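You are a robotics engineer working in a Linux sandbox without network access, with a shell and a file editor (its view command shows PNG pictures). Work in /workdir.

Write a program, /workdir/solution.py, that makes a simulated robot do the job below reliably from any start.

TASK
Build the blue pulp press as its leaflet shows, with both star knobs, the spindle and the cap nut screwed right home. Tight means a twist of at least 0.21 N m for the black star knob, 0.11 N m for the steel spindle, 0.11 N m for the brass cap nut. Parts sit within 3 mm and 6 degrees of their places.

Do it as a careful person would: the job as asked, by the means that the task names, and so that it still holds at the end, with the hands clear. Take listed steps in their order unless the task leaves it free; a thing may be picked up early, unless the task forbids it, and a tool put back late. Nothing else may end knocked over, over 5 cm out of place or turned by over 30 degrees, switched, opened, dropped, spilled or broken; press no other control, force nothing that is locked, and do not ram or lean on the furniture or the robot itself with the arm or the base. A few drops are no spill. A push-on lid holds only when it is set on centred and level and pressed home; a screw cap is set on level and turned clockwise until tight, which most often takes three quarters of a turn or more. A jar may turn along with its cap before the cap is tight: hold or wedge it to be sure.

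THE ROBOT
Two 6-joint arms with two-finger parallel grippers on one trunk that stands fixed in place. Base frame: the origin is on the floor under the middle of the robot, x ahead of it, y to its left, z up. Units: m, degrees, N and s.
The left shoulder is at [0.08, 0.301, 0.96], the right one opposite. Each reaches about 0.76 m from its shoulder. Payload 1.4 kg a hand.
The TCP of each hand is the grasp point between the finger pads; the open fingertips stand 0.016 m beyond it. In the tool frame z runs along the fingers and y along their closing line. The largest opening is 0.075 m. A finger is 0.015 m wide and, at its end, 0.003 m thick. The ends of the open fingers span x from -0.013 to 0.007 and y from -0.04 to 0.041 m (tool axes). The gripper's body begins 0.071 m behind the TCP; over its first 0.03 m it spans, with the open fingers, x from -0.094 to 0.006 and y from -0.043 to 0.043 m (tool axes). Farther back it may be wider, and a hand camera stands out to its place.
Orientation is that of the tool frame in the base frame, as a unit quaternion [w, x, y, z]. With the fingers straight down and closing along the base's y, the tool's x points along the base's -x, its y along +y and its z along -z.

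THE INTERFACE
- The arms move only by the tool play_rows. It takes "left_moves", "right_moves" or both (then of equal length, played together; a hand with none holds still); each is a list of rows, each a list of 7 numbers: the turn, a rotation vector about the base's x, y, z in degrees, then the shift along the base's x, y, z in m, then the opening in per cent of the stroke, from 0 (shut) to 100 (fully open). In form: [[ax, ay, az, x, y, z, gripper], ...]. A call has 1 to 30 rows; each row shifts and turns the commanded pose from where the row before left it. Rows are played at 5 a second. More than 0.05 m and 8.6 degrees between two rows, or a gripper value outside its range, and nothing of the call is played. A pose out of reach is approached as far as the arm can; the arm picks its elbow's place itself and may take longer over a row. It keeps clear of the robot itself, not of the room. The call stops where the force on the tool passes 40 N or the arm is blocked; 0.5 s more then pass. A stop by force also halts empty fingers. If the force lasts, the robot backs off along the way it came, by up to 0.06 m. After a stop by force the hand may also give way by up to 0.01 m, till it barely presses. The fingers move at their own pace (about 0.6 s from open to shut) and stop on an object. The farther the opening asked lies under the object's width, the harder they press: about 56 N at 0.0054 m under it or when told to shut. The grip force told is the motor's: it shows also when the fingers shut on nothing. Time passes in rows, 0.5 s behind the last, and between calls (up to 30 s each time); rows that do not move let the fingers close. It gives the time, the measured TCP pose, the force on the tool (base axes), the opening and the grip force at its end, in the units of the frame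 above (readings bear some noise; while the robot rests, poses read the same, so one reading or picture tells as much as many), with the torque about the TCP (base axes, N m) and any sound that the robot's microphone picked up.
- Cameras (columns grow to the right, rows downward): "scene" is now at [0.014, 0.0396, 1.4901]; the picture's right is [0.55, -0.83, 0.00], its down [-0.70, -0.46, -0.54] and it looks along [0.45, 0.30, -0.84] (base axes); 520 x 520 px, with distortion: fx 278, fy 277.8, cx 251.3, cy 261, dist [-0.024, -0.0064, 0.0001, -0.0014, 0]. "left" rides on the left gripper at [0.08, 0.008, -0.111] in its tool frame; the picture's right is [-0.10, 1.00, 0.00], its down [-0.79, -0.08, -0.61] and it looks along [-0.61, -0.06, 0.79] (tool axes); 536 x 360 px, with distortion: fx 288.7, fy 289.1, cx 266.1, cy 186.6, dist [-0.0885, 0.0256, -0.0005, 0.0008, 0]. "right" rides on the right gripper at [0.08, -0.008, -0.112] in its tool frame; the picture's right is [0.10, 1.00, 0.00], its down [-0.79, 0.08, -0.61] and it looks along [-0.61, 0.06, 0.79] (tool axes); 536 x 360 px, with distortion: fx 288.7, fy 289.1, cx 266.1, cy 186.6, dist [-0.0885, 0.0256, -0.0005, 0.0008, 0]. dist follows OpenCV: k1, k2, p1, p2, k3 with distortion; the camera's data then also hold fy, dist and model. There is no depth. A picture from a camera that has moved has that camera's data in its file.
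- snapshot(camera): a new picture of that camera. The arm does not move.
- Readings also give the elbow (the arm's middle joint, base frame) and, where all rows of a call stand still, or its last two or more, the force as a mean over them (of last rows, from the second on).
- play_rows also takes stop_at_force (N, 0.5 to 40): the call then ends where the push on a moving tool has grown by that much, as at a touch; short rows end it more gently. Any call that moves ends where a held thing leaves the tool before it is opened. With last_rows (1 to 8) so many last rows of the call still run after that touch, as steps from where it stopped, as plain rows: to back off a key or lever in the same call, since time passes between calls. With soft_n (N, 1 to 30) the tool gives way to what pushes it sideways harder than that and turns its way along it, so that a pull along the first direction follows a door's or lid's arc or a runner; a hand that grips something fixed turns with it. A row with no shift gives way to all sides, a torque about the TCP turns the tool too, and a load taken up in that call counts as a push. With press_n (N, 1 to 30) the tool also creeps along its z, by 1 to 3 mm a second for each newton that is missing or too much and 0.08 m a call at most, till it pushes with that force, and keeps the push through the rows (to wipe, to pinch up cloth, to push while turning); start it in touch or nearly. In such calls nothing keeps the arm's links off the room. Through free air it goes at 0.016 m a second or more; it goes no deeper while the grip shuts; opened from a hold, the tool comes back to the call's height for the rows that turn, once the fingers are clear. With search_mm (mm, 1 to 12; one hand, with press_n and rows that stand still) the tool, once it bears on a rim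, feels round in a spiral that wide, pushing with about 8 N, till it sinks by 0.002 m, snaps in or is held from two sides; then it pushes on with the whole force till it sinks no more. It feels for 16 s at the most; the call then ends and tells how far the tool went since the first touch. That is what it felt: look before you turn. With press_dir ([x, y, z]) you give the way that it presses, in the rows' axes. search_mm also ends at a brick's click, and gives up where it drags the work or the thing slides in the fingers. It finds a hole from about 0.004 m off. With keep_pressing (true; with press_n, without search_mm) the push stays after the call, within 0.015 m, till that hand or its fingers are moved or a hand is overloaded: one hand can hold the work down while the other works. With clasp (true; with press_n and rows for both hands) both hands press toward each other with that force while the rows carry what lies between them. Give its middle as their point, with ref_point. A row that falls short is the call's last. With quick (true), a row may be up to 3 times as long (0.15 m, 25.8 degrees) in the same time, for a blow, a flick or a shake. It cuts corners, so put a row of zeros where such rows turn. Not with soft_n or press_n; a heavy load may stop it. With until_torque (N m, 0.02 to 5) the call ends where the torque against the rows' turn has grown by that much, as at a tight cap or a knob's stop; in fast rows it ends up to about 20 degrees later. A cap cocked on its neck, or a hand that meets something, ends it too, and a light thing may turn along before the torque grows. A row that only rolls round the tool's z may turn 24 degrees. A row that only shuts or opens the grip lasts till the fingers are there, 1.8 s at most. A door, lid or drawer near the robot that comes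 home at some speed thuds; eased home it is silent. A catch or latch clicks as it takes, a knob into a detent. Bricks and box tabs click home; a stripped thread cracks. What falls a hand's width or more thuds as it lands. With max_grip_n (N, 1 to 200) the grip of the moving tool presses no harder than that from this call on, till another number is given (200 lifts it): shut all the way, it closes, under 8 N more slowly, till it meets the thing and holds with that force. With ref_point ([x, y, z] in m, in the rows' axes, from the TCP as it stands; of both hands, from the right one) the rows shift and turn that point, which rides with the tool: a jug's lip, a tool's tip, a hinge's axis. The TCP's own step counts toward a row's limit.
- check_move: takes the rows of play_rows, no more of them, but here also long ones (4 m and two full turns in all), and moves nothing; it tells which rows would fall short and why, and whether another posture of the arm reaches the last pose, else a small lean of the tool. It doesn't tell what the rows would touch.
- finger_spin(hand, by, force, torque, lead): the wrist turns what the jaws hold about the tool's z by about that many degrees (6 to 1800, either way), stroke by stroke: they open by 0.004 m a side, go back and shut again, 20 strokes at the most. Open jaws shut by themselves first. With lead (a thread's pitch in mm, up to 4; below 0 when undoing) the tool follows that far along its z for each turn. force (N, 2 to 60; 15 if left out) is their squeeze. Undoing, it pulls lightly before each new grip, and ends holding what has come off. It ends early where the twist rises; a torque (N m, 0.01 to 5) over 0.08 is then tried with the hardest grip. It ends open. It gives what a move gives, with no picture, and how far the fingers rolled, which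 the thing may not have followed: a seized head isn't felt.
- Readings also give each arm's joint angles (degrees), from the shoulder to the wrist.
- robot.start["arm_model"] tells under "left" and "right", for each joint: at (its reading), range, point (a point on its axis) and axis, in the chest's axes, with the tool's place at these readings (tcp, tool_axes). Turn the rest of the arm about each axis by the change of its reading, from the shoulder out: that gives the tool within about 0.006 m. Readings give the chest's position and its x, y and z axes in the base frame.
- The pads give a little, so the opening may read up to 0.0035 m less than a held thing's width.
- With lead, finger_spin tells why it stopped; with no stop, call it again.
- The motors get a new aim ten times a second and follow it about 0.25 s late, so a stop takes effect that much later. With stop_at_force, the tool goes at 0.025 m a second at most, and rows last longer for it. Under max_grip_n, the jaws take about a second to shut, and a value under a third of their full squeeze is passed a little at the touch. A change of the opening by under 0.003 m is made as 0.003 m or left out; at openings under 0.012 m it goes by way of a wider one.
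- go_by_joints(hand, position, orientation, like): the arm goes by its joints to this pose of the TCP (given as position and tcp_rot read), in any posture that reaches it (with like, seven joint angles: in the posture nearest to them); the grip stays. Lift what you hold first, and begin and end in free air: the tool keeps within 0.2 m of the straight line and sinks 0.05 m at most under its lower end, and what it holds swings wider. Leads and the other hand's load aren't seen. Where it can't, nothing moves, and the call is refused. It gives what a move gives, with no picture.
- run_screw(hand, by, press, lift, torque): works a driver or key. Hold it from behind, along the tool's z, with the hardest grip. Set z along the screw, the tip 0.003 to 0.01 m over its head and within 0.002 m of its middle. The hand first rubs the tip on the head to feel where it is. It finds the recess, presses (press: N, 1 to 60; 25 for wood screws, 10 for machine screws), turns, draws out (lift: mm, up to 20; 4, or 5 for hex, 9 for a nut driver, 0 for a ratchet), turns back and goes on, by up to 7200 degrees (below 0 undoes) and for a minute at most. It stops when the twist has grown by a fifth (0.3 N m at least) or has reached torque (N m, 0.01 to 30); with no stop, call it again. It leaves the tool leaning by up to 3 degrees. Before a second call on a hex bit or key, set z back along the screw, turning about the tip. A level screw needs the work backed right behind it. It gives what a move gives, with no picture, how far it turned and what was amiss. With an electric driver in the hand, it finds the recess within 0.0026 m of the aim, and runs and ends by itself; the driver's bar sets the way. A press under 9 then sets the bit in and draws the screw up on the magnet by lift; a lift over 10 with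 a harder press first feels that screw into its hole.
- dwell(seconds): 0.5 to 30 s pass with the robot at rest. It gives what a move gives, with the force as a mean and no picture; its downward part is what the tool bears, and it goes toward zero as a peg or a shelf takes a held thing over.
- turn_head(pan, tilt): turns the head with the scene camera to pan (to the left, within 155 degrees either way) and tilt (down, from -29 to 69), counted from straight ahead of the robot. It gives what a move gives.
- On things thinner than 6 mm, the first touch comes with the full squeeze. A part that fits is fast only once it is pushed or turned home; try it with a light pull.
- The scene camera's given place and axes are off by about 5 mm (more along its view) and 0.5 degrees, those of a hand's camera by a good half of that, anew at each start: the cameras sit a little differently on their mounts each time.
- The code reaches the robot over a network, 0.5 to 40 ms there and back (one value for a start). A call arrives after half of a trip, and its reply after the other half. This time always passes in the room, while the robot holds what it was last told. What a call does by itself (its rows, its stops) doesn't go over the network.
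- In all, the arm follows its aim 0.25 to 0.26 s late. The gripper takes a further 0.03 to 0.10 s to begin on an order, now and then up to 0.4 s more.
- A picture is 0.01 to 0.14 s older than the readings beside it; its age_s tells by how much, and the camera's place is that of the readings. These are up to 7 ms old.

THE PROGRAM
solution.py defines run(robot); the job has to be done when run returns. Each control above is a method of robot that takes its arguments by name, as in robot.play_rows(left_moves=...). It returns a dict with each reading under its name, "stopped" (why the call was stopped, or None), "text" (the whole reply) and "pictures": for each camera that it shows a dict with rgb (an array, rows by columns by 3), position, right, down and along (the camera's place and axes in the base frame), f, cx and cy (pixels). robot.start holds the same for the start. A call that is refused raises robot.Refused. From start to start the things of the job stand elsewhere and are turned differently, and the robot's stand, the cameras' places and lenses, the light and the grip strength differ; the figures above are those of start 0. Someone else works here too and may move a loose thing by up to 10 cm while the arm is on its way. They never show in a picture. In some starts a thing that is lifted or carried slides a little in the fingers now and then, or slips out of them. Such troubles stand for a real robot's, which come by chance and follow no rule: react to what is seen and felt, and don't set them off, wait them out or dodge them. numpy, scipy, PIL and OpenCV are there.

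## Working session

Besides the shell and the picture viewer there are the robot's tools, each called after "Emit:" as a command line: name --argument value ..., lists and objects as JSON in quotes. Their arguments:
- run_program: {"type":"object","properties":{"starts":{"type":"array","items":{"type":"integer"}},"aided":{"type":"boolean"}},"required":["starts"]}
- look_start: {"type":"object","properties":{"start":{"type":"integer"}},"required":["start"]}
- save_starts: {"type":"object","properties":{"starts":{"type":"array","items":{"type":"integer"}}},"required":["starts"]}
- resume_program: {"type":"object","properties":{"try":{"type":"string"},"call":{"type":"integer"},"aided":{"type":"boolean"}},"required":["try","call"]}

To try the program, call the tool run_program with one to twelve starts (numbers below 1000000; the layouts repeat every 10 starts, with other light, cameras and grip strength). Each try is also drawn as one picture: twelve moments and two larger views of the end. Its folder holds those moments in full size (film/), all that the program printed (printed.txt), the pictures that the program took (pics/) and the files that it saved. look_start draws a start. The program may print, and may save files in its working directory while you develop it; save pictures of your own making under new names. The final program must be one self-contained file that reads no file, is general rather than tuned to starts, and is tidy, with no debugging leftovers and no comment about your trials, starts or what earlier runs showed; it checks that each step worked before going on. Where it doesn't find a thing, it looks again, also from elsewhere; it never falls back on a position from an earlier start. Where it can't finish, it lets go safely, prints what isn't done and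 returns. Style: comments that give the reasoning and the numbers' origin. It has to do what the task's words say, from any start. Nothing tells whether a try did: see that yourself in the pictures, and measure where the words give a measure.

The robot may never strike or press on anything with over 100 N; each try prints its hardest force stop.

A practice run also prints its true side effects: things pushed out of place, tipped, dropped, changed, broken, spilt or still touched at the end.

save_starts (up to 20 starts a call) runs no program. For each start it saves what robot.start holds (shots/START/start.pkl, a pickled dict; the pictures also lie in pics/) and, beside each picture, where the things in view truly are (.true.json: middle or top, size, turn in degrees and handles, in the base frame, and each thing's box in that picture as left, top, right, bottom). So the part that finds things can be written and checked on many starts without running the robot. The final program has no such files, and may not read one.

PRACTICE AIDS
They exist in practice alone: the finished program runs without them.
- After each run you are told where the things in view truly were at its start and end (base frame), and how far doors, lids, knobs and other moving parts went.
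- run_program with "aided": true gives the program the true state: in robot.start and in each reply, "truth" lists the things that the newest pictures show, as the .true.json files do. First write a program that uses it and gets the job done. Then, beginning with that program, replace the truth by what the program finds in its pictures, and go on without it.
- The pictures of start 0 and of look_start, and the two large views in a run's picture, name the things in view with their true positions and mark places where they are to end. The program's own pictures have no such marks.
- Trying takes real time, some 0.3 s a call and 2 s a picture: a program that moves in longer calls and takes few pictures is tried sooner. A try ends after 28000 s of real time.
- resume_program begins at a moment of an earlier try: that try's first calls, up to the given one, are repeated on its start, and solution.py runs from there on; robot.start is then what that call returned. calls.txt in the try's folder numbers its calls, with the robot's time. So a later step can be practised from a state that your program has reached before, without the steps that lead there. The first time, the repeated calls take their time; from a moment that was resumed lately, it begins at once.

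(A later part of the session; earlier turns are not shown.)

```bash
cd /workdir && cat src/80_handling.py src/85_screwing.py src/90_run.py
```

```text
# ------------------------------------------------------------------- taking and setting down

FAIR = np.array([2.5, 2.5, 3, 1.2 * MM, 1.2 * MM, 3 * MM])      # near enough for open fingers


def top(thing):
    return carried(thing.T, thing.shape.skin)[:, 2].max()


def height(thing, seat):
    return carried(inverse(seat.T), thing.T[:3, 3])[2]


def slack(part):
    """How well a part is lined up before it goes in. The yoke's eyes are 75 mm from its
    middle, so that 0.4 degrees of turn use up half of their play."""
    twist = {0: 8, 1: 2, 2: 0.4}[part.turns]
    return np.array([2, 2, twist, 0.45 * part.play * MM, 0.45 * part.play * MM, 2.5 * MM])


class Handling(Planner):

    def press(self):
        return [t for t in self.things if self.base in t.chain()]

    def eye_on(self, arm, thing, reach):
        """Finds, in a new picture, where a thing and its neighbours are from the hand.
        Returns the share of the thing's edges that it shows."""
        view = self.look(arm)
        others = [t for t in self.things if t is not thing and t.name not in ("leaflet", "spindle")
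                  and norm(t.T[:3, 3] - thing.T[:3, 3]) < 0.2 + t.shape.radius]
        hunt([view], self.press() if thing.parent else [thing], self.things, arm.hand,
             twist_grid(*[(sliding(axis, 1.5), reach) for axis in view.camera.T[:3, :2].T]))
        freedom = {t: spread((0, 0, 1), (2, 2, 0)) for t in others if t not in self.press()}
        freedom[arm.hand] = spread(0.4, 3)
        freedom[thing] = spread((0, 0, 5), (0.5, 0.5, 2) if thing.parent else (3, 3, 0))
        if thing.name == "knob":
            hunt([view], [thing], self.things, thing, twist_grid((turning(thing.T[:3, 2], 6), 6)))
        found = fit([view], [thing] + others, self.things, freedom, (6, 6, 4, 4, 3, 2, 2))[0]
        arm.believe()
        self.note("eye", view, others + [thing], found[thing])
        return found[thing]

    def surround(self, arm, thing, grasp, spin, spare):
        """Brings the open fingers down round a thing, along the plane of their pads."""
        def tool(rise):
            T = thing.T @ grasp.tool(spin)
            up = UP - T[2, 1] * T[:3, 1]
            return shift(*(rise * up / up[2])) @ T

        clear = max(top(thing) - carried(tool(0), PINCH)[2] + 0.018, 0.02)   # tips over its top
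        arm.asked = grasp.gape(spare)
        rises = np.arange(clear + 0.03, 0.019, -0.01)
        hovers = arm.joints(np.array([tool(rise) for rise in rises]))
        highest = np.minimum(arm.leeway(hovers), 3).argmax()
        clear = min(clear, rises[highest])
        self.travel(arm, hovers[highest])
        if self.eye_on(arm, thing, 6) < 0.3:
            raise Lost(thing, f"the {thing.name} is not where it was")
        arm.move(arm.line(tool(clear)), 0.5)
        if self.eye_on(arm, thing, 2) < 0.3:
            raise Lost(thing, f"the {thing.name} is not where it was")
        arm.trim(tool(clear), FAIR * [1, 1, 1, 1.5, 1.5, 2], PINCH, 5)
        arm.move(arm.line(tool(2 * MM)), 0.25)
        arm.trim(tool(0.5 * MM), np.r_[FAIR[:5], 1.2 * MM], PINCH, 6)

    def take(self, thing, carry):
        arm, grasp = carry.arm, carry.grasp
        self.surround(arm, thing, grasp, carry.spin, 0.018)
        arm.grip(0, PARTS[thing.name].squeeze)
        self.note("grip", gap(thing.T @ grasp.tool(carry.spin), arm.hand.T), arm.opening)
        if abs(arm.opening - (grasp.width - MM)) > 4 * MM:
            raise Lost(thing, f"the fingers missed the {thing.name}")
        rise = 0.05 if thing.parent is None else PARTS[thing.name].entry * MM + 0.03
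        thing.attach(arm.hand)
        arm.held = thing
        # The pads have centred it and set it square to themselves.
        planned, y = inverse(grasp.tool(carry.spin)), np.array([0, 1, 0])
        pivot = shift(*carried(inverse(planned), PINCH))
        off, axis = gap(planned @ pivot, thing.local @ pivot), planned[:3, 2] * (1 - y)
        off = np.r_[off[:3] * y + (off[:3] @ axis) * axis, off[3:] * (1 - y)]
        thing.local = nudged(planned @ pivot, off) @ inverse(pivot)
        arm.rise(rise, 0.4)
        self.check_hold(arm)

    def slip(self, arm, mm, degrees):
        """The freedom of a part between the pads: it may slide along them and swing about
        the closing line."""
        thing, (x, y, z) = arm.held, arm.hand.T[:3, :3].T
        pinch = carried(arm.hand.T, PINCH) - thing.T[:3, 3]
        spun = {"knob": 10, "dish": 2, "yoke": 1}.get(thing.name, 0)
        return np.array([sliding(x, mm), sliding(z, mm), turning(y, degrees, pinch),
                         sliding(y, 1 if thing.name == "knob" else 0.4), turning(x, 0.3, pinch),
                         turning(z, 0.3, pinch), turning(thing.T[:3, 2], spun)]).T

    def check_hold(self, arm):
        """Measures how the part lies in the fingers."""
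        thing, view = arm.held, self.look(arm)
        A = self.slip(arm, 1, 1.5).T
        hunt([view], [thing], [thing], thing, twist_grid(
            (A[0], 4), (A[1], 3), (A[2], 3), (A[6], 3 * (thing.name == "knob"))))
        found = fit([view], [thing], [thing], {thing: self.slip(arm, 1.5, 2)}, (6, 4, 4, 3, 2, 2))[0]
        self.note("hold", view, thing, found[thing])
        if found[thing] < 0.25:
            raise Mishap(f"the {thing.name} is not seen in the hand")

    def post_watcher(self, arm, point):
        """A hand's camera looks along its fingers and can't tell depth; so the other hand
        watches from the side. Returns the arms that have a view."""
        watcher, thing = self.other(arm), arm.held
        watcher.asked = WIDEST
        Q, cameras = self.vantages(watcher, point, 0.15, 0.36, 30000)
        eyes, own = cameras[:, :3, 3], carried(arm.hand.T, arm.mount[:3, 3]) - point
        skin = carried(thing.T, thing.shape.skin)
        P = np.r_[skin[::1 + len(skin) // 20], point + Tube.ring(0.02, 0)[0][::6]]
        hands, balls = self.in_the_way(watcher)
        known = [t for t in self.things if t is not thing] + [hands[1 + self.arms.index(arm)]]
        merit = self.share_in_view(watcher, cameras, P) ** 2 / norm(eyes - point)
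        merit *= 0.1 + np.abs(np.sin(np.radians(bearing(eyes - point) - bearing(own))))
        best = np.argsort(-merit)[:60]
        merit = [merit[k] * in_sight(P, eyes[k], known, balls).mean() ** 2 for k in best]
        for k in best[np.argsort(merit)[::-1][:3]]:
            if self.travel(watcher, Q[k], insist=False):
                return [arm, watcher]
        return [arm]

    def sight_press(self, arms, thing, freedom, reach):
        """Fits the hands and one part against the press, in new pictures. Returns the shares
        of the edges found of the press and of that part."""
        views = [self.look(arm) for arm in arms]
        press = [t for t in self.press() if t is not thing]
        for view in views if reach else ():
            hunt([view], press, self.things, view.camera.parent, twist_grid(
                *[(sliding(axis, 1.2), reach) for axis in view.camera.T[:3, :2].T]))
        free = {arm.hand: spread(0.4, 3) if reach else spread(0.2, 1.5) for arm in arms}
        free.update({t: spread((0, 0, 0.3), (0.3, 0.3, 0.3)) for t in press if t is not self.base})
        found, in_view, _ = fit(views, press + [thing], self.things, {**free, thing: freedom},
                                (6, 6, 4, 4, 3, 3, 2, 2))
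        for arm in arms:
            arm.believe()
        of_press = np.average([found[t] for t in press], weights=[in_view[t] for t in press])
        self.note("sight", views, press + [thing], (of_press, found[thing]))
        return of_press, found[thing]

    def sight_hold(self, arms, reach=0):
        thing = arms[0].held
        of_press, of_part = self.sight_press(arms, thing, self.slip(arms[0], 1.5, 2), reach)
        if of_press < 0.35:
            raise Lost(self.base, "the press is not where it was")
        if of_part < 0.35:
            self.check_hold(arms[0])

    def placing(self, carry, place):
        """The tool's pose that has the held part so high over a place, as it now lies in the
        fingers."""
        thing, turns = carry.arm.held, PARTS[carry.arm.held.name].turns
        turned = bearing((carry.grasp.tool(carry.spin_there) @ thing.local)[:3, 0])
        turned -= wrapped(turned, 360 / turns) if turns else 0
        return lambda rise: shift(z=rise) @ place.T @ turn("z", turned) @ inverse(thing.local)

    def set_down(self, carry):
        """Puts the held part on the table, aiming 5 mm under it to be sure of the touch."""
        arm, tool = carry.arm, self.placing(carry, Frame(carry.stop))
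        self.travel(arm, arm.joints(tool(0.04)))
        arm.move(arm.line(tool(0.008)), 0.3)
        arm.trim(tool(0.008), FAIR * [1, 1, 3, 3, 3, 1], PINCH, 4)
        arm.sink(0.013, PINCH)
        thing = self.release(arm, None, 0.04)
        thing.T = carry.stop @ turn("z", bearing((inverse(carry.stop) @ thing.T)[:3, 0]))

    def enter(self, arms, tool, seat):
        """Lines the held part up over its place and lowers it till its host guides it."""
        arm, thing = arms[0], arms[0].held
        part, hover = PARTS[thing.name], 4 * MM
        entry, free = part.entry * MM, (part.entry - part.thread) * MM
        aside = np.zeros(3)
        for _ in range(7):
            def poised():
                q = arm.joints(shift(*aside) @ tool(entry))
                return arm.pose(arm.sunk(q, -hover, thing.local[:3, 3]))

            for _ in range(3):
                if norm(gap(arm.hand.T, poised())[3:]) > 4 * MM:
                    arm.move([arm.joints(poised())], 0.15)
                left = arm.trim(poised(), slack(part), thing.local[:3, 3])
                self.sight_hold(arms)
                miss = gap(thing.T, poised() @ thing.local)
                self.note("miss", miss, left)
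                if np.abs(miss / slack(part)).max() < 1.4:
                    break
            over = height(thing, seat) - entry
            arm.sink(over + min(free + MM, 7 * MM), thing.local[:3, 3])
            depth = entry - height(thing, seat)
            self.note("depth", depth, gap(thing.T, seat.T))
            if depth > min(free - 1.5 * MM, 3.5 * MM):
                return
            arm.move([arm.sunk(arm.q, -hover - depth - 2 * MM, thing.local[:3, 3])], 0.15, free=False)
            # Should the pictures mislead, the next try is a little to one side.
            aside = np.r_[unit(self.dice.normal(size=2)), 0] * 0.6 * part.play * MM
        raise Mishap(f"the {thing.name} won't go in")

    def insert(self, carry, seat):
        arm, thing = carry.arm, carry.arm.held
        part, tool = PARTS[thing.name], self.placing(carry, seat)
        entry, rest = part.entry * MM, part.thread * MM
        self.travel(arm, arm.joints(tool(entry + 0.03)))
        arm.move(arm.line(tool(entry + 0.014)), 0.3)
        arms = self.post_watcher(arm, carried(seat.T, [0, 0, entry]))
        self.sight_hold(arms, 6)
        self.enter(arms, tool, seat)
        if height(thing, seat) > rest + 4 * MM:
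            arm.move(arm.line(tool(rest + 2 * MM)), 0.2, free=False)
        # Its guide leaves it some play, and the plays of a stack add up: so centre it.
        centred = tool(height(thing, seat))
        arm.trim(centred, FAIR * [1, 1, 1, 0.7, 0.7, 1], thing.local[:3, 3], 4)
        arm.sink(max(height(thing, seat) - rest, 0) + 2 * MM, thing.local[:3, 3])
        self.note("seat", gap(thing.T, seat.T))
        self.release(arm, self.base, np.clip(entry + 0.03, 0.04, 0.07))
        self.check_seat(arms, thing, seat, rest)

    def check_seat(self, arms, thing, seat, rise):
        """Makes sure that a part sits `rise` over its seat, with a margin on what the task allows."""
        spin = bearing((inverse(seat.T) @ thing.T)[:3, 0])
        thing.T = seat.T @ shift(z=rise) @ turn("z", spin)
        found = self.sight_press(arms, thing, spread((1.5, 1.5, 3), (1.5, 1.5, 2)), 2)[1]
        off, turns = gap(seat.T @ shift(z=rise), thing.T), PARTS[thing.name].turns
        spin = bearing((inverse(seat.T) @ thing.T)[:3, 0])
        self.note("set", thing.name, off[3:] * 1e3, lean(thing.T), spin, found)
        if found < 0.3:
            raise Lost(thing, f"the {thing.name} is not seen in its place")
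        if (norm(off[3:5]) > 2.3 * MM or abs(off[5]) > (2 + 3 * (rise > 0)) * MM or lean(thing.T) > 4
                or turns and abs(wrapped(spin, 360 / turns)) > 4.5):
            raise Mishap(f"the {thing.name} sits askew")
        thing.T = seat.T @ shift(*inverse(seat.T)[:3, :3] @ off[3:] * [1, 1, rise > 0]) @ shift(z=rise) @ turn("z", spin)

    def release(self, arm, parent, rise):
        thing = arm.held
        arm.relax()
        arm.grip(arm.opening + 0.01)
        arm.held = None
        thing.attach(parent)
        arm.rise(rise)
        return thing


# ------------------------------------------------------------------------------ screwing
# The tilted hand swings round the part's axis, lets go, swings back and grips again.

LIGHT_GRIP, FIRM_GRIP = 15, 45      # N; the first slips at about 0.2 N m and so can't strip a thread
DOWNWARD = np.array([0, 0, 0, 0, 0, -2.0])      # N, to let a thread catch


class Screwing(Handling):

    def screw(self, thing, seat):
        """Runs a part down in quick, light strokes, and tightens it in slow, firm ones."""
        part = PARTS[thing.name]
        arm, grasp, spins = self.plan_strokes(thing, seat)
        self.park(self.other(arm))
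        self.surround(arm, thing, grasp, spins[0] - bearing((inverse(seat.T) @ thing.T)[:3, 0]), 0.014)

        def path(spins, pitch=0):
            axis = pose(seat.T[:3, :3], thing.T[:3, 3])
            return arm.joints(axis @ shift(z=pitch * MM * (spins - spins[0]) / 360) @ grasp.tool(spins))

        bias, resisted, turned = np.zeros(6), False, 0
        for stroke in itertools.count():
            if turned > 360 * (part.thread / part.pitch + 4):
                raise Mishap(f"the {thing.name} turns and turns")
            firm = resisted or height(thing, seat) < 0.4 * part.pitch * MM
            arc = spins[:9] if firm else spins
            arm.grip(0, FIRM_GRIP if firm else LIGHT_GRIP)
            if abs(arm.opening - part.width * MM) > 5 * MM:
                raise Mishap(f"the fingers missed the {thing.name}")
            before, Q = arm.hand.T, path(arc, part.pitch)
            resisted = arm.move(Q, 0.33 if firm else 1.2, False, 0, DOWNWARD,
                                until_torque=part.tight + 0.08 if firm else 0.12)
            angle = -wrapped(bearing((arm.hand.T @ inverse(before))[:3, 0]))
            self.note("stroke", stroke, firm, resisted, angle, gap(arm.hand.T, arm.pose(Q[-1])), arm.opening, height(thing, seat))
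            drop = min(part.pitch * MM * angle / 360, max(height(thing, seat), 0))
            thing.T, turned = thing.T @ shift(z=-drop) @ turn("z", -angle), turned + max(angle, 30)
            arm.grip(grasp.gape(0.014))
            Q = path(np.linspace(spins[0] - angle, spins[0], len(arc)))
            arm.move(Q + np.outer(np.linspace(0, 1, len(Q)), bias), 1.2, False, 1)
            bias += 0.5 * (Q[-1] - arm.q).clip(-1, 1)
            self.note("back", gap(arm.hand.T, arm.pose(Q[-1])))
            if resisted or stroke % 3 == 0:
                arm.play([], 2)
                if self.eye_on(arm, thing, 1) < 0.25:
                    raise Lost(thing, f"the {thing.name} is no longer on its thread")
                self.note("high", gap(seat.T, thing.T))
            if firm and resisted and height(thing, seat) < 1.5 * MM:
                break
            ready = arm.pose(path(spins[:1])[0])
            if np.abs(gap(arm.hand.T, ready) / FAIR).max() > 2.2:
                arm.trim(ready, FAIR * [1, 1, 2, 1.6, 1.6, 0.6], PINCH, 4)
        arm.rise(0.045)
        self.check_seat([arm], thing, seat, 0)


# ------------------------------------------------------------------------------- the job

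class Job(Screwing):

    def __init__(self, robot):
        super().__init__(robot)
        self.placed, self.started, self.missing, self.carry = [], [], [], None

    def build(self):
        hosts = {"base": self.base}
        for name, part in PARTS.items():
            # Of two like parts, each goes to the rod on its own side.
            alike = sorted(self.named(name), key=lambda t: t.T[:3, 3] @ self.base.T[:3, 0])
            if self.lacking(name):
                raise Mishap(f"a {name} is nowhere to be seen")
            for thing, place in zip(alike, part.seats):
                self.mount(thing, Frame(place, hosts[part.host]))
                self.placed.append(name)
                hosts[name] = thing

    def mount(self, thing, seat):
        """Gets one part to its seat, starting afresh after each mishap."""
        trouble, self.setbacks = None, 0
        for _ in range(12):
            try:
                if trouble:
                    self.recover(seat)
                    trouble = None
                if self.advance(thing, seat):
                    return
            except Mishap as mishap:
                trouble, self.setbacks = mishap, self.setbacks + 1
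                print(f"{mishap}; trying again".capitalize())
                self.note("mishap", mishap)
                if isinstance(mishap, Lost) and mishap.thing not in self.missing:
                    self.missing.append(mishap.thing)
        raise Mishap(f"the {thing.name} could not be fitted")

    def advance(self, thing, seat):
        """One carry, and the screwing if it was the last. Tells whether the part is home."""
        if thing not in self.started:
            self.carry = self.plan(thing, seat)
            if self.carry is None:
                raise Mishap(f"no hand gets at the {thing.name}")
            self.park(self.other(self.carry.arm))
            self.take(thing, self.carry)
            if self.carry.stop is not None:
                self.set_down(self.carry)
                return False
            self.insert(self.carry, seat)
            self.started.append(thing)
        if PARTS[thing.name].thread:
            self.screw(thing, seat)
        return True

    def recover(self, seat):
        """Frees the hands, and looks for whatever is not where it was thought to be."""
        for arm in self.arms:
            thing, rise = arm.held, 0.04
            if thing and arm.opening < 0.5 * self.carry.grasp.width:
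                thing.attach(None)
                arm.held = None
                self.missing += [thing] * (thing not in self.missing)
            elif thing and norm(gap(thing.T, seat.T)[3:5]) < 0.02:
                rise = max(PARTS[thing.name].entry * MM + 0.02 - height(thing, seat), 0.01)
            if not arm.held and arm.asked == 0:
                arm.grip(arm.opening + 0.012)
            if self.clearance(arm, arm.q[None], arm.riders())[0] < ROOMY - MM:
                arm.rise(rise)
        for arm in self.arms:
            if arm.held:
                self.park(self.other(arm))
                self.check_hold(arm)
                aside = self.plan(arm.held, seat, self.carry)
                if aside is None:
                    raise Mishap(f"there is no room to put the {arm.held.name} down")
                self.set_down(aside)
        while self.missing:
            thing = self.missing[0]
            self.find_again(thing)
            self.started = [t for t in self.started if t is not thing]
            self.missing.pop(0)

    def finish(self):
        for arm in self.arms:
            self.park(arm)


def run(robot):
    job = Job(robot)
    try:
        job.survey()
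        job.build()
    except (Mishap, robot.Refused) as trouble:
        print(f"Gave up: {trouble}")
    job.finish()
```

```bash
cd /workdir && cat dev/log.py dev/t_go.py build.py ed.py mock.py; ls
```

```text
import pickle, time, traceback, re, resource
np.set_printoptions(suppress=True,precision=2,linewidth=170)
class Tap:
    def __init__(s,robot):
        s.r=robot;s.start=robot.start;s.Refused=robot.Refused;s.calls=[];s.truth={};s.last=robot.start;s.t0=time.time();s.note(robot.start)
    def note(s,r):
        T=r.get('truth') or []
        s.now=T
        for t in T: s.truth[(t['name'],tuple(np.round(t['centre'],3)))]=t
    def __getattr__(s,n):
        if n.startswith('__'): raise AttributeError(n)
        f=getattr(s.r,n)
        def g(**k):
            r=f(**k);s.note(r)
            if 't' in r and 'left_position' in r:s.last=r
            s.calls.append((n,k,{a:b for a,b in r.items() if a not in('pictures',)}))
            odd=[l for l in r.get('text','').split('\n') if re.search('sound|heard|thud|crack|click',l)]
            if r.get('stopped') or odd: say('   !',n,r.get('stopped'),odd,r.get('sound'),[(r.get(a+'_moment'),r.get(a+'_ft_force')) for a in SIDES if a+'_moves' in k])
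            return r
        return g
    def __reduce__(s): return (dict,())
MOVES=[]
_move=Arm.move
def move(self,corners,pace=1.0,free=True,*a,**k):
    q0=self.q.copy();r=_move(self,corners,pace,free,*a,**k)
    MOVES.append(dict(arm=self.name,q0=q0,goal=np.array(corners[-1]),q=self.q.copy(),aim=self.aim.copy(),read=self.reading.copy(),way=self.way.copy(),free=free,held=self.held and self.held.name,rest=k.get('rest',3),pace=pace));return r
Arm.move=move
def _gs(s): return {k:v for k,v in s.__dict__.items() if k!='slope'}
def _ss(s,d): s.__dict__.update(d);s.slope=slopes(s.rgb)
View.__getstate__=_gs;View.__setstate__=_ss
class Pk(pickle.Pickler):
    def persistent_id(s,o):
        if isinstance(o,Shape):
            for k,v in SHAPES.items():
                if v is o:return 'S'+k
        if o is TRUNK:return 'T'
        if isinstance(o,Tap):return 'R'
    def reducer_override(s,o):
        if isinstance(o,type) and o.__name__ in globals() and globals()[o.__name__] is o and o.__module__==Shape.__module__: return (eval,("__import__('builtins').SOL['%s']"%o.__name__,))
        return NotImplemented
import builtins;builtins.SOL=globals()
def dump(o,f):
    with open(f,'wb') as h: Pk(h).dump(o)
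LOGF=open('dev.txt','w')
def say(*a): print(*a,file=LOGF,flush=True)
import os
os.makedirs('my',exist_ok=True)
def overlay(v,subjects,things,sc=2,gamma=0.8):
    im=cv2.resize((255*(v.rgb/255.)**gamma).astype(np.uint8),None,fx=sc,fy=sc,interpolation=cv2.INTER_CUBIC)
    for t in subjects:
        P,uv,n,sh=v.edges(t,things)
        if not len(P):continue
        d,w=v.match(uv,n,2)
        for p,ok in zip(uv,(abs(d)<1)&(w>0.1)):
            x,y=((p+.5)*sc-.5).round().astype(int);im[y:y+2,x:x+2]=(0,255,0) if ok else (255,0,0)
    return im
NOTE=[0]
def fmt(x):
    if isinstance(x,np.ndarray) and x.shape==(6,): return str((x*[1,1,1,1e3,1e3,1e3]).round(1))
    if isinstance(x,(float,np.floating)): return '%.4f'%x if abs(x)<.1 else '%.2f'%x
    if isinstance(x,(tuple,list)): return ' '.join(map(fmt,x))
    return str(x)
def note(s,kind,*a):
    if a and (isinstance(a[0],View) or isinstance(a[0],list) and isinstance(a[0][0],View)):
        V=a[0] if isinstance(a[0],list) else [a[0]];S=a[1] if isinstance(a[1],list) else [a[1]];NOTE[0]+=1
        for i,v in enumerate(V): cv2.imwrite('my/%03d_%d.jpg'%(NOTE[0],i),overlay(v,S,s.things)[:,:,::-1])
        dump(dict(kind=kind,views=V,subjects=S,things=s.things,truth=s.robot.now,arms=s.arms),'my/%03d.pkl'%NOTE[0])
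        a=('#%d'%NOTE[0],)+a[2:]
        if S[-1].parent in [x.hand for x in s.arms] and S[-1].name in PARTS: a+=('inhand',(carried(S[-1].local,[0,0,PARTS[S[-1].name].pinch*MM])*1e3).round(1),np.degrees(np.arctan2(-S[-1].local[0,2],-S[-1].local[2,2])).round(1))
    say('[%d]'%(len(s.robot.calls)+s.robot.base),kind,fmt(a))
Room.note=note
Tap.base=0
_trim=Arm.trim
def trim(s,goal,slack,point=np.zeros(3),*aa,**k):
    o=[];p=s.play
    def play(*a,**k):
        p(*a,**k);o.append((gap(s.hand.T@shift(*point),goal@shift(*point))[3:]*1e3).round(1).tolist())
    o.append((gap(s.hand.T@shift(*point),goal@shift(*point))[3:]*1e3).round(1).tolist())
    s.play=play
    try: r=_trim(s,goal,slack,point,*aa,**k)
    finally: del s.play
    say('   trim',str(o[:-1]).replace(' ','').replace('],[',' '),'rot',gap(s.hand.T,goal)[:3].round(1));return r
Arm.trim=trim
def checkpoint(s,tag):
    n=len(s.robot.calls)+s.robot.base;dump(s,'my/at%d.pkl'%n);say('== checkpoint',tag,n,'t',s.robot.last['t'],'wall',round(time.time()-s.robot.t0),'cpu',round(time.process_time()),'MB',resource.getrusage(0).ru_maxrss//1000)
class Up(pickle.Unpickler):
    def persistent_load(s,k): return SHAPES[k[1:]] if k[0]=='S' else TRUNK if k=='T' else s.R
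def restore(R,f):
    u=Up(open(f,'rb'));u.R=R;R.base=int(f.split('/at')[1][:-4]);return u.load()
def truth_of(s,name):
    return [(t['centre'],t.get('yaw'),t.get('tilt')) for t in s.robot.now if t['name'].endswith(name)]
START=int(os.getcwd().split('start')[-1].split('/')[0]) if 'start' in os.getcwd() else -1
say('start',START,os.getcwd())
def true_pose(s,name):
    """truth of the newest pictures, in the program's frame"""
    T=list(s.robot.truth.values());b=[t for t in T if t['name'].endswith('base')][-1];t=[t for t in T if t['name'].endswith(name)][-1]
    TB=shift(*b['centre'][:2],.74)@turn('z',b['yaw']+0.)@at(y=29.5);c=np.array(t['centre'])
    P=shift(*c)@turn('z',t.get('yaw',0)+0.)@turn('y',-t['tilt'])@at(z=-43)
    return s.base.T@inverse(TB)@P
_mount=Job.mount
def mount(s,thing,seat):
    _mount(s,thing,seat);say('   truth',truth_of(s,thing.name));checkpoint(s,thing.name)
Job.mount=mount
class Done(Exception):pass
def stress(s,thing,seat,levels):
    arm,grasp,spins=s.plan_strokes(thing,seat)
    s.park(s.other(arm))
    s.surround(arm,thing,grasp,spins[0]-bearing((inverse(seat.T)@thing.T)[:3,0]),0.014)
    axis=pose(seat.T[:3,:3],thing.T[:3,3]);arm.grip(0,56);T0=arm.hand.T;k=arm.name
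    for a in levels:
        q=arm.joints(axis@grasp.tool(spins[0]-a));arm.play(arm.aims_along([q]),3);r=s.robot.last
        say('   stress',a,'turned',round(-bearing((arm.hand.T@inverse(T0))[:3,0]),1),'M',r[k+'_moment'],'F',r[k+'_ft_force'],'lag',(q-arm.q).round(1),'w',arm.opening)
    arm.relax();arm.grip(grasp.gape(.014));s.eye_on(arm,thing,1);say('   truth',truth_of(s,thing.name),truth_of(s,'base'));arm.rise(.045)
_screw=Screwing.screw
def screw(s,thing,seat):
    _screw(s,thing,seat);say('   truth',truth_of(s,thing.name))
    if thing.name=='knob' and s.placed.count('knob')==1 and START%10 in (2,9):
        stress(s,thing,seat,np.arange(1,17,1.5));raise Done()
Screwing.screw=screw
def run(robot):
    R=Tap(robot);s=None
    try:
        s=Job(R);V=s.survey()
        dump(dict(s=s,V=V,truth=list(R.truth.values()),moves=MOVES),'log.pkl');checkpoint(s,'survey')
        say([(t.name,t.T[:3,3].round(3).tolist()) for t in s.things])
        s.build()
    except Done:pass
    except Exception: say(traceback.format_exc())
    try: s.finish()
    except Exception: say(traceback.format_exc())
    dump(dict(moves=MOVES,calls=R.calls),'calls.pkl')
"""build.py [dev file ...]: joins src/ (and dev files) into solution.py"""
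import glob,sys,os
def source(): return ''.join(open(f).read() for f in sorted(glob.glob('/workdir/src/*.py')))
if __name__=='__main__':
    s=source()+''.join('\n\n'+open(f).read() for f in sys.argv[1:])
    compile(s,'solution.py','exec');open('/workdir/solution.py','w').write(s);print(len(s.split('\n')),'lines')
def sub(f,a,b,n=1):
    import glob
    f=glob.glob('/workdir/src/'+f+'*')[0] if f[0].isdigit() else '/workdir/'+f
    s=open(f).read();assert s.count(a)==n,(f,a,s.count(a));open(f,'w').write(s.replace(a,b))
"""mock.py layout...: runs the job on a kinematic stand-in (no pictures, no contacts)"""
from off import *
import solution as S, traceback
LAY=pickle.load(open('/workdir/lays.pkl','rb'))
class Stop(Exception):pass
class Mock:
    class Refused(Exception):pass
    def __init__(s,n):
        s.start=pickle.load(open(f'/workdir/shots/{n}/start.pkl','rb'));s.r=dict(s.start,stopped=None);s.t=0;s.calls=0;s.pics=0
        s.cmd={};s.q={}
        for k,side in SIDES.items():
            w,x,y,z=s.start[k+'_tcp_rot'];s.cmd[k]=pose(Rotation.from_quat([x,y,z,w]).as_matrix(),s.start[k+'_position']);s.q[k]=joints_for(side,s.cmd[k])
    def snapshot(s,camera): s.pics+=1;return s.start
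    def play_rows(s,**k):
        s.calls+=1;s.r=dict(s.r,stopped=None)
        for nm,side in SIDES.items():
            rows=k.get(nm+'_moves') or []
            assert len(rows)<=30
            for row in rows:
                row=np.array(row);assert norm(row[:3])<=8.6 and norm(row[3:6])<=.05 and 0<=row[6]<=100
                s.cmd[nm]=nudged(s.cmd[nm],row[:6]);a=joints_for(side,s.cmd[nm])
                f=np.array([.45,.3+2.4*norm((s.cmd[nm][:3,3]-shoulder(side))[:2]),1,.8,.85,.8]);s.q[nm]=np.clip(s.q[nm],a-f,a+f);s.t+=.2
            if rows:
                s.t+=.5;T=tool_pose(side,s.q[nm]);x,y,z,w=Rotation.from_matrix(T[:3,:3]).as_quat()
                s.r[nm+'_tcp_rot']=[w,x,y,z];s.r[nm+'_position']=T[:3,3];s.r[nm+'_grip_width']=max(row[6]*.00075,s.width)if row[6]==0 else row[6]*.00075
                if k.get('until_torque',0)>.125:s.r['stopped']='torque'
        return s.r
def fake_fit(views,subjects,things,freedom,*a): return {t:1 for t in subjects},{t:100 for t in subjects},{}
S.fit=fake_fit;S.hunt=lambda *a:None;S.slopes=lambda r:None
S.print=lambda *a:None
class J(Job):
    def note(s,kind,*a):
        if kind in os.environ.get('K','plan,staging,strokes,mishap').split(','): print(kind[:3],*[round(x,2) if isinstance(x,float) else x for x in a if not isinstance(x,(View,Thing))],end=' | ')
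    def recover(s,seat):
        if s.setbacks>1:raise Mishap('x') if s.setbacks<0 else Stop()
        Job.recover(s,seat)
    def surround(s,arm,thing,grasp,*a): s.robot.width=grasp.width-.001;return Job.surround(s,arm,thing,grasp,*a)
    def mount(s,thing,seat):
        if thing.name in os.environ.get('N',thing.name).split(','):
            try:return Job.mount(s,thing,seat)
            except (Mishap,Stop) as e:
                print('FAIL',thing.name)
                for a in s.arms:a.held=None
            s.setbacks=0
        thing.attach(s.base);thing.T=seat.T
def job(n):
    R=Mock(n);s=J(R);s.base=Thing('base',SHAPES['base'],LAY[n]['base']);s.things=[s.base]+[Thing(a,SHAPES[a],T) for a,T in LAY[n]['things']];s.table=s.base.T[2,3]
    for a in s.arms:
        T=shift(*shoulder(a.side));a.stand=a.usual_stand=nudged(T,np.array([0,-1.1,0,0,0,0]))@inverse(T);a.renew();s.park(a)
    s.stake_out();return s
if __name__=='__main__':
  for n in map(int,sys.argv[1:]):
    s=job(n);t0=time.time();print('layout',n)
    try:s.build();s.finish()
    except Exception:traceback.print_exc()
    print('  t',round(s.robot.t),'calls',s.robot.calls,'pics',s.robot.pics,'cpu',round(time.time()-t0))
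F.pkl
G.pkl
a1.py
a2.py
a3.py
a4.py
a5.py
a6.py
a7.py
a8.py
a9.py
b1.py
b2.py
b3.py
b4.py
b5.py
build.py
c1.py
c2.py
c3.py
c4.py
c5.py
cams.pkl
cams2.pkl
cl.py
d1.py
d2.py
d3.py
d4.py
d5.py
d6.py
d7.py
d8.py
d9.py
dev
e.py
ed.py
exp
kin.py
lay.py
lay2.py
lays.pkl
m1.py
m2.py
m3.py
m4.py
m5.py
m6.py
m7.py
m8.py
m9.py
mk_lay.py
mock.py
off.py
old
p1.py
p2.py
p3.py
pics
plot.py
r1.py
resume.txt
rk.py
runs
s1.py
s2.py
s3.py
s4.py
s5.py
s6.py
s7.py
s8.py
sh.py
sh2.py
sheet.py
shots
solution.py
sp.pkl
sp2.pkl
spd.py
src
start0
util.py
v.py
v2.py
v3.py
```

```bash
cd /workdir && cat b2.py b5.py rk.py spd.py off.py dev/t_sync.py
```

```text
"""features of spindle poses near glint candidates -> spf.pkl"""
from spd import *
def channels(v,centre):
    gx,gy=v.slope
    xx,yy,xy=(cv2.GaussianBlur((a*b).sum(2),(0,0),1) for a,b in((gx,gx),(gy,gy),(gx,gy)))
    e=(xx+yy)/2;t=tints(v,centre);bare=cv2.erode(np.float32(likeness(t,'steel')),np.ones((3,3)));bare0=np.float32(likeness(t,'steel'))
    busy=e/(e+(2*FAINT_EDGE)**2);L=np.dstack([(xx-yy)/2,xy])/(e+(1.5*FAINT_EDGE)**2)[...,None]
    g=np.clip(t[...,0]*128,0,255).astype(np.uint8);dark=np.clip(1-t[...,0]/(cv2.medianBlur(g,41)/128.+.02),-.3,.3)/.3
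    return np.float32(np.dstack([busy*bare,L*bare[...,None],np.abs(dark)*bare0,dark*bare0,1-bare0]))
def R(z): return np.select([z<0,z<37,z<53,z<76,z<86],[0,6.5,14.2,4.9,2.9],0)
def regions():
    Z=[];S=[];G=[]
    def add(g,zs,ss):
        for z in zs:
            for s in ss: Z.append(z);S.append(s);G.append(g)
    add(0,np.arange(2,36,3.),(-3.5,0,3.5));add(1,(40,45,50),np.arange(-12,13,4.));add(2,np.arange(56,76,3.),(-4,0,4));add(3,(78,81,84),(-2,2))
    add(4,np.arange(0,34,5.),(-11,11));add(5,(37,45,53),(-19,19));add(6,np.arange(58,78,4.),(-9,9));add(7,(82,87),(-7,7));add(7,(91,),(0,));add(8,(-7,),(-4,0,4))
    add(9,np.arange(3,34,4.),(-6.5,6.5))
    return np.array(Z)*MM,np.array(S)*MM,np.array(G)
Z,S,G=regions();NG=10
def feats(v,ch,things,poses,moves):
    F=np.zeros((len(poses),len(moves),NG,5),np.float32);W=np.zeros((len(poses),NG),np.float32)
    for i,T in enumerate(poses):
        ax=T[:3,2];c=carried(T,[0,0,.045]);lat=unit(np.cross(ax,c-v.eye));P=T[:3,3]+Z[:,None]*ax+S[:,None]*lat
        collar=Thing('',COLLAR,T);far=P+(P-v.eye)*.3
        ok=v.shows(P,things)&((G==1)|~collar.hides(far,v.eye))
        if not ok.any():continue
        P=P[ok];g=G[ok];d=v.project(c+ax*1e-3)-v.project(c);a=np.radians(2*bearing(d))
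        uv=v.project(P+moves[:,None]);s=np.dstack([sampled(ch[...,:3].copy() if 0 else ch[0],uv),sampled(ch[1],uv)])
        f=np.stack([s[...,0],s[...,1]*np.cos(a)+s[...,2]*np.sin(a),s[...,3],s[...,4],s[...,5]],-1)
        A=(g[:,None]==np.arange(NG))/np.bincount(G);F[i]=np.einsum('mpk,pg->mgk',f,A.astype(np.float32));W[i]=A.sum(0)
    return F,W
COLLAR=Shape(Tube(36,54,15.5))
if __name__=='__main__':
  out=[]
  for d in DIRS[int(sys.argv[1])::2]:
    s,V,close,T,t=get(d);s.things=[x for x in s.things if x.name!='spindle'];c=carried(T,[0,0,.045]);t0=time.time()
    ch=s.chart(V,s.base.T,TABLE);C=[(X@inverse(LYING))[:3,3] for X in ch.candidates('spindle',LYING,range(0,180,6),10)]
    rank=[i for i,p in enumerate(C) if norm((p-c)[:2])<.025];vac=[s.vacant(Thing('spindle',SHAPES['spindle'],X)) for X in ch.candidates('spindle',LYING,range(0,180,6),10)]
    print(d[-2:],'rank',rank,[vac[i] for i in rank],[round(norm((C[i]-c)[:2])*1e3) for i in rank],flush=True)
    A=V[1:]+[v for N in close for v in N['views']];cache={};places=[np.r_[c[:2],s.table]]+[p for i,p in enumerate(C) if i not in rank][:7]+[carried(h.T,[0,.052,0]) for h in s.named('holder') if norm((carried(h.T,[0,.052,0])-c)[:2])>.04]
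    x,y=grid(*[np.arange(-12,13,2)*MM]*2);moves=np.c_[x,y,0*x];rec=[]
    for k,p in enumerate(places):
        p=p+[0,0,c[2]-s.table-.0145 if k==0 and c[2]-s.table>.019 else 0];poses=shift(*p)@turn('z',np.arange(0,360,6))@LYING;ring=p+Tube.ring(.04,.0145)[0][::10]
        q=[v.shows(ring,s.things).mean()**2*(v.eye-p)[2]/norm(v.eye-p)**3 for v in A];best=np.argsort(q)[::-1][:2];F=0;W=0
        for i in best:
            if i not in cache: X=channels(A[i],s.base.T[:3,3]);cache[i]=(X[...,:3].copy(),X[...,3:].copy())
            f,w=feats(A[i],cache[i],s.things,poses,moves);F=F+f;W=W+w
        cen=carried(poses,[0,0,.045])[:,None]+moves;dist=norm((cen-c)[...,:2]);dot=(poses[:,:3,2]@T[:3,2])[:,None]+0*dist
        rec.append((np.concatenate([F,np.broadcast_to(W[:,None,:,None],F.shape[:3]+(1,))],-1).reshape(-1,NG,6).astype(np.float16),dist.ravel(),dot.ravel()))
    pickle.dump(rec,open('/tmp/spf%s.pkl'%d[-2:],'wb'))
from b3 import *
def grp(spec):
    B=[]
    for regs,ch in spec:
        M=np.zeros((10,6));
        for r in regs: M[r,ch]=1
        B.append(M.ravel())
    return np.array(B)
def train2(B,lam=.03,it=4):
    X0=[(F.astype(np.float32)@B.T.astype(np.float32)) for _,F,*_ in D];w=np.zeros(len(B));rng=np.random.default_rng(0)
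    S=[np.r_[np.flatnonzero(p),rng.choice(np.flatnonzero(n|f),300)] for _,F,p,f,n,_ in D]
    for k in range(it):
        X=[(X0[i][s].astype(float),D[i][2][s]) for i,s in enumerate(S)]
        def loss(w):
            L=lam*w@w;g=2*lam*w
            for F,p in X:
                m=F@w;e=np.exp(m-m.max())+1e-300;L+=np.log(e.sum()/e[p].sum());g=g+e@F/e.sum()-e[p]@F[p]/e[p].sum()
            return L,g
        r=minimize(loss,w,jac=True,method='L-BFGS-B');w=r.x
        for i,(_,F,p,f,n,_) in enumerate(D):
            m=X0[i]@w;S[i]=np.unique(np.r_[S[i],np.argsort(-np.where(n,m,-99))[:300],np.argsort(-np.where(f,m,-99))[:60]])
    print('w',w,'loss %.1f'%r.fun);ev(w@B)
I=(0,1,2,3,9);H=(4,5,6,7,8)
train2(grp([(I,2),(I,0),((9,2,3),1),(H,2),(H,0),(I,5),(H,5)]))
train2(grp([(I,2),((9,2,3),1),(H,2),(I,5)]))
train2(grp([((0,9),2),((1,),2),((2,),2),((3,),2),((0,),1),((9,),1),((1,),1),((2,3),1),((4,5,6,8),2),((7,),2),(I,5)]))
train2(grp([((0,9),0),((1,),0),((2,),0),((3,),0),((0,9),2),((1,),2),((2,),2),((3,),2),((9,2,3),1),((4,5,6,8),2),((7,),2),((7,),0),(I,5)]))
from mock import *
def prep(n,name):
    s=job(n);os.environ['N']='none';hosts={'base':s.base}
    for nm,part in PARTS.items():
        if nm==name:break
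        for t,pl in zip(s.named(nm),part.seats):t.attach(s.base);t.T=hosts[part.host].T@pl;hosts[nm]=t
    return s,s.named(name)[0]
if __name__=='__main__':
  for n,name in((2,'spindle'),(9,'wheel')):
    s,thing=prep(n,name) if 0 else (lambda s:(s,s.named(name)[0]))(job(n));print(s.holds(thing,thing.T).max());centre=carried(thing.T,thing.shape.centre)
    arm=min(s.arms,key=lambda a:norm(shoulder(a.side)-centre));N=300000;draw=lambda a,b:s.dice.uniform(a,b,N)
    pull=unit((shoulder(arm.side)-centre)*[1,1,0]);A=np.c_[draw(-50,50),draw(30,85),draw(-115,115)]
    T=turn('z',bearing(-pull)+A[:,0])@turn('y',-A[:,1])@DOWN@turn('z',A[:,2]);r=thing.shape.radius
    tip=np.c_[centre[0]+draw(-r,r),centre[1]+draw(-r,r),draw(s.table+.003,top(thing))];T[:,:3,3]=tip-.016*T[:,:3,2]
    ok=(arm.leeway(arm.joints(T))>0)&(arm.leeway(arm.joints(shift(z=.02)@T))>0);T,A,tip=T[ok],A[ok],tip[ok];B=finger_balls(0.)[:30]
    def depth(T):return (thing.shape.distance(carried(inverse(thing.T)@T,B[:,:3]).reshape(-1,3)).reshape(len(T),-1)-B[:,3]).min(1)
    print(name,len(T));ok=depth(T)>.0015;T,A,tip=T[ok],A[ok],tip[ok];bite=-depth(shift(*pull*.012)@T);ok=bite>.001;T,A,tip,bite=T[ok],A[ok],tip[ok],bite[ok];print(len(T))
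    c=s.clearance(arm,arm.joints(T),finger_balls(0.),[thing],True);ok=c>.004;print(ok.sum())
    for i in np.argsort(-bite*ok)[:8]:print(A[i].round(),((tip[i]-centre)@np.array([-pull,np.cross(UP,-pull),UP]).T*1e3).round(),round(bite[i]*1e3,1),round(c[i]*1e3),arm.joints(T[i]).round())
"""spindle data set: per try the survey, its views, the close views and the true pose"""
from off import *
def true_in(s,T,name):
    b=[t for t in T if t['name'].endswith('base')][0];t=[t for t in T if t['name'].endswith(name)][0]
    TB=shift(*b['centre'][:2],.74)@turn('z',b['yaw']+0.)@at(y=29.5)
    return s.base.T@inverse(TB)@true_things([t])[0].T,t
def get(d):
    L=load(d+'/log.pkl');s=L['s'];T,t=true_in(s,L['truth'],'spindle');close=[]
    c=shift(*carried(T,[0,0,.043]));T=c@turn('z',{2:-90.,3:90.,6:90.,9:-90.}.get(int(d[-1]),0.))@inverse(c)@T
    for f in sorted(glob.glob(d+'/my/[0-9]*.pkl'))[:14]:
        N=load(f)
        if N['kind']=='spindle': close.append(N)
    return s,L['V'],close,T,t
DIRS=sorted(glob.glob('runs/019_*')+glob.glob('runs/020_*'))
if __name__=='__main__':
    ims=[];lab=[]
    for d in DIRS:
        s,V,close,T,t=get(d);c=carried(T,[0,0,.043]);sp=Thing('spindle',SHAPES['spindle'],T)
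        known=[x for x in s.things if x.name!='spindle']
        A=[v for v in V+[v for N in close for v in N['views']] if v.shows(c[None],known)[0]]
        A.sort(key=lambda v:norm(v.eye-c));f=[x for x in s.things if x.name=='spindle']
        print(d,t['centre'],t['yaw'],t['tilt'],len(close),[round(norm(v.eye-c),2) for v in A[:6]],[ (round(norm(carried(x.T,[0,0,.043])-c)*1e3,1),round(float(x.T[:3,2]@T[:3,2]),2)) for x in f])
        ims.append(overlay(A[0],[],known,2,.8,(c,72)));lab.append(d[-2:]+' %.2f'%norm(A[0].eye-c))
    sheet(ims,lab,5)
"""offline helpers: from off import *"""
import sys,types,pickle,json,glob,time,os
import build
_m=types.ModuleType('solution');sys.modules['solution']=_m
open('/tmp/joined.py','w').write(build.source())
exec(compile(build.source(),'/tmp/joined.py','exec'),_m.__dict__)
globals().update({k:v for k,v in _m.__dict__.items() if not k.startswith('__')})
from sheet import sheet,crop
np.set_printoptions(suppress=True,precision=2,linewidth=170)
class Still:
    def __init__(s,n): s.start=pickle.load(open(f'/workdir/shots/{n}/start.pkl','rb'))
    def snapshot(s,camera): return s.start
def true_things(T):
    out=[]
    for t in T:
        n=t['name'].split()[-1]
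        if n not in SHAPES: continue
        c=np.array(t['centre']);Y=turn('z',t.get('yaw',0)+0.)
        if n=='spindle' and t.get('tilt',0)>30: P=shift(*c)@Y@turn('y',-t['tilt'])@at(z=-43)
        else:
            z=t['foot_top_z'][0] if 'foot_top_z' in t else c[2]-SHAPES[n].centre[2]
            P=shift(c[0],c[1],z)@Y@at(y={'base':29.5,'dish':14}.get(n,0))
        out.append(Thing(n,SHAPES[n],P))
    return out
def shot_truth(n):
    th={}
    for c in ['scene','left','right']:
        for t in json.load(open(f'/workdir/shots/{n}/pics/000_{c}.true.json'))['things']: th[(t['name'],tuple(t['centre']))]=t
    return list(th.values())
def overlay(v,subjects,things,sc=2,gamma=0.75,box=None):
    im=cv2.resize((255*(v.rgb/255.)**gamma).astype(np.uint8),None,fx=sc,fy=sc,interpolation=cv2.INTER_CUBIC)
    for t in subjects:
        P,uv,n,sh=v.edges(t,things)
        if not len(P):continue
        d,w=v.match(uv,n,2)
        for p,ok in zip(uv,(abs(d)<1)&(w>0.1)):
            x,y=((p+.5)*sc-.5).round().astype(int);im[y:y+1+(sc>2),x:x+1+(sc>2)]=(0,255,0) if ok else (255,0,0)
    if box is not None:
        c=((v.project(box[0])+.5)*sc).astype(int);h=int(box[1]*sc);im=cv2.getRectSubPix(im,(2*h,2*h),(float(c[0]),float(c[1])))
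    return im
import builtins;builtins.SOL=_m.__dict__
def _ss(s,d): s.__dict__.update(d);s.slope=slopes(s.rgb)
View.__setstate__=_ss
class Up(pickle.Unpickler):
    def persistent_load(s,k): return SHAPES[k[1:]] if k[0]=='S' else TRUNK if k=='T' else None
def load(f): return Up(open(f,'rb')).load()
def brief(r): return [l for l in r['text'].split('\n') if not re.match(r'(t|left_\w+|right_\w+|left_joint angles|right_joint angles|chest \w+|head pan, tilt|truth)\b.*:',l) or len(l.split(':')[0])>=22]
def rebase(R,arm,tag,like=True):
    aim=arm.reading+arm.lead(arm.q,np.zeros(6));T=tool_pose(arm.side,aim);t=R.last['t'];q0=arm.reading.copy();w=time.time()
    x,y,z,ww=Rotation.from_matrix(T[:3,:3]).as_quat()
    try:
        r=R.go_by_joints(hand=arm.name,position=T[:3,3].tolist(),orientation=[ww,x,y,z],**(dict(like=R.last[arm.name+'_joint angles']) if like else {}))
        arm.read(r);arm.aim=aim;say(tag,'ok dt',round(r['t']-t,2),'wall',round(time.time()-w,1),'moved',(arm.reading-q0).round(2),brief(r),'w',arm.opening)
    except R.Refused as e: say(tag,'refused',e)
def probe(arm,tag):
    q=arm.q.copy();L=arm.learnt.copy()
    arm.move([q+3],0.5,free=False);a=q+3-arm.q;arm.move([q],0.5,free=False);b=q-arm.q
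    say(tag,'miss up',a.round(2),'down',b.round(2),'mean',((a+b)/2).round(2))
def run(robot):
    R=Tap(robot);s=Job(R)
    try:
        for a in s.arms: s.park(a)
        s.find_base();arm=s.arms[0];s.sight_base(arm,[])
        say('check',R.check_move(left_moves=[[0,0,0,0,0,0,100]])['text'][:600])
        say('check',R.check_move(left_moves=[[0,0,0,1.,0,0,100]])['text'][:900])
        probe(arm,'first');probe(arm,'second')
        rebase(R,arm,'free');probe(arm,'after rebase')
        arm.read(R.play_rows(left_moves=[[0,0,4,0.0,0.01,0.02,100]]));probe(arm,'desynced')
        rebase(R,arm,'free2');probe(arm,'after rebase');rebase(R,arm,'nolike',False);probe(arm,'after rebase')
        # zero-length stop
        try: r=R.play_rows(left_moves=[[0,0,0,0,0,0.0002,100]],stop_at_force=0.5);say('tiny',brief(r));arm.read(r)
        except R.Refused as e: say(e)
        # low over the table
        s.surveyed=True;p=carried(s.base.T,[-0.02,-0.17,0]);T=shift(*p)@turn('z',bearing(p-shoulder(1)))@turn('y',-20.)@DOWN
        arm.move(arm.line(shift(z=.2)@T),.6)
        for h in (.08,.05,.03):
            arm.move(arm.line(shift(z=h)@T),.4);rebase(R,arm,'table %.2f'%h)
        arm.rise(.2)
        # fingers round a rod
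        p=carried(s.base.T,[-0.075,0,0.176]);T=shift(*p)@turn('z',bearing(p-shoulder(1)))@turn('y',-35.)@DOWN
        arm.move(arm.line(shift(z=.08)@T),.6)
        for h in (.04,.0):
            arm.move(arm.line(shift(z=h)@T),.4);rebase(R,arm,'rod %.2f'%h)
        arm.rise(.08);arm.grip(0,15);rebase(R,arm,'shut');arm.grip(.03);rebase(R,arm,'part')
        # out of reach
        q=arm.q.copy();q[3]=92;arm.move([q],.5,free=False);say(brief(R.last),arm.q-arm.offset);q[3]=70;arm.move([q],.5,free=False);probe(arm,'after limit');rebase(R,arm,'limit');probe(arm,'after rebase')
    except Exception: say(traceback.format_exc())
```

```bash
cd /workdir && cat b3.py; ls runs | tail -30; grep -E "stroke|back|high|stress|!" runs/020_start32/dev.txt | head -90
```

```text
import pickle,glob,numpy as np
from scipy.optimize import minimize
np.set_printoptions(suppress=True,precision=1,linewidth=170)
D=[]
for f in sorted(glob.glob('/tmp/spf*.pkl')):
    r=pickle.load(open(f,'rb'));F=np.concatenate([x[0] for x in r]).reshape(-1,60);dist=np.concatenate([x[1] for x in r]);dot=np.concatenate([x[2] for x in r])
    pos=(dist<.0045)&(dot>.985);flip=(dist<.015)&(dot<-.9);neg=(dist>.012)&~flip|(abs(dot)<.9)
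    D.append((f[-6:-4],F,pos,flip,neg,dist))
def ev(w,show=True):
    o=[]
    for n,F,pos,flip,neg,dist in D:
        m=F.astype(np.float32)@np.float32(w);o.append((m[pos].max(),m[flip].max(),m[neg&(dist<.03)].max(),m[dist>=.03].max()))
    o=np.array(o)
    if show:
        for l,r in zip(('true','flip','near','else'),o.T):print(l,r)
        print('wrong flips',(o[:,1]>o[:,0]).sum(),'near',(o[:,2]>o[:,0]).sum(),'else',(o[:,3]>o[:,0]).sum())
    return o
def train(mask,lam=.02,it=5):
    w=np.zeros(60);rng=np.random.default_rng(0);S=[np.r_[np.flatnonzero(p),rng.choice(np.flatnonzero(n|f),300)] for _,F,p,f,n,_ in D]
    for k in range(it):
        X=[(D[i][1][s].astype(float)*mask,D[i][2][s]) for i,s in enumerate(S)]
        def loss(w):
            L=lam*w@w;g=2*lam*w
            for F,p in X:
                m=F@w;e=np.exp(m-m.max())+1e-300;L+=np.log(e.sum()/e[p].sum());g=g+e@F/e.sum()-e[p]@F[p]/e[p].sum()
            return L,g
        w=minimize(loss,w,jac=True,method='L-BFGS-B').x*mask
        for i,(_,F,p,f,n,_) in enumerate(D):
            m=F.astype(np.float32)@np.float32(w);S[i]=np.unique(np.r_[S[i],np.argsort(-np.where(n,m,-99))[:300],np.argsort(-np.where(f,m,-99))[:60]])
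    return w
if __name__=='__main__':
  for name,cols in(('all',[0,1,2,3,4,5]),('busy,lines,colour',[0,1,4,5]),('busy,lines',[0,1])):
    M=np.zeros((10,6));M[:,cols]=1;w=train(M.ravel(),.1);print(name);print(w.reshape(10,6).T[cols]);ev(w)
012_start11
012_start4
013_start4
014_start10
014_start17
015_start17
016_start17
017_start17
018_start17
019_start20
019_start21
019_start22
019_start23
019_start24
019_start25
019_start26
019_start27
019_start28
019_start29
020_start30
020_start31
020_start32
020_start33
020_start34
020_start35
020_start36
020_start37
020_start38
020_start39
021_start3
[809] strokes knob 0.47 0 60 120.00 120.00
   ! play_rows stopped in row 12 (left hand): the torque grew by the amount asked; the commanded pose is now the measured one [] None [([0.08, 0.01, -0.12], [-2.0, 3.0, -3.0])]
[827] stroke 0 False True 38.79 [ -0.2  -1.  -85.5  12.1   5.6   6.2] 0.0328 0.0078
[829] back [-1.3 -0.9 -3.6 -1.6 -3.5  6. ]
[831] high [ 0.   0.  31.1  0.2  0.3  8. ]
[834] stroke 1 True False 43.29 [ -0.7   2.9 -20.7   0.4   2.5   6. ] 0.0325 0.0080
[836] back [-3.2  2.7 -3.9 -9.8  3.5  3.6]
   ! play_rows stopped in row 3 (left hand): the torque grew by the amount asked; the commanded pose is now the measured one [] None [([-0.15, -0.03, -0.08], [0.0, -2.5, 2.0])]
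[843] stroke 2 False True 0.0846 [  -0.1    5.5 -125.    -0.8   10.3   17. ] 0.0315 0.0078
[845] back [ 1.1 -0.4  0.8 -1.4  0.   0.5]
[847] high [  0.    0.  -14.4   0.4   0.4   7.9]
[855] stroke 3 True False 59.64 [  1.    1.3   0.5  -1.2   2.9 -10.7] 0.0310 0.0079
[857] back [-1.4  1.7  0.4 -1.1  0.3  2.9]
[859] high [  0.    0.  -61.2   0.4   0.8   7.6]
   ! play_rows stopped in row 7 (left hand): the torque grew by the amount asked; the commanded pose is now the measured one [] None [([0.07, -0.06, -0.09], [-3.9, 4.7, -0.9])]
[861] stroke 4 False True 18.71 [   2.6    1.1 -102.     6.5   10.4    2.2] 0.0320 0.0076
[863] back [-0.4 -0.7 -2.9 -3.  -2.9  4.8]
[865] high [  0.    0.  -84.2   0.6   0.8   7.7]
[872] strokes knob 0.47 0 65 120.00 120.00
   ! play_rows stopped in row 5 (right hand): the force on the tool passed its limit at 40 N (the readings are from after the stop); the commanded pose is now the measured one [] None [([0.01, -0.03, 0.0], [-1.2, 0.2, -4.0])]
   ! play_rows None ['heard: thud, thud, thud, thud'] None [([-0.14, 0.02, 0.11], [-20.4, -13.3, -5.5])]
   ! play_rows stopped in row 3 (right hand): the arm was blocked; the commanded pose is now the measured one [] None [([0.07, -0.08, -0.05], [-6.2, -3.2, 4.0])]
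   ! play_rows stopped in row 13 (right hand): the held thing left the tool; the commanded pose is now the measured one [] None [([-0.03, -0.04, -0.04], [-2.9, -0.8, -1.4])]
Traceback (most recent call last):
```

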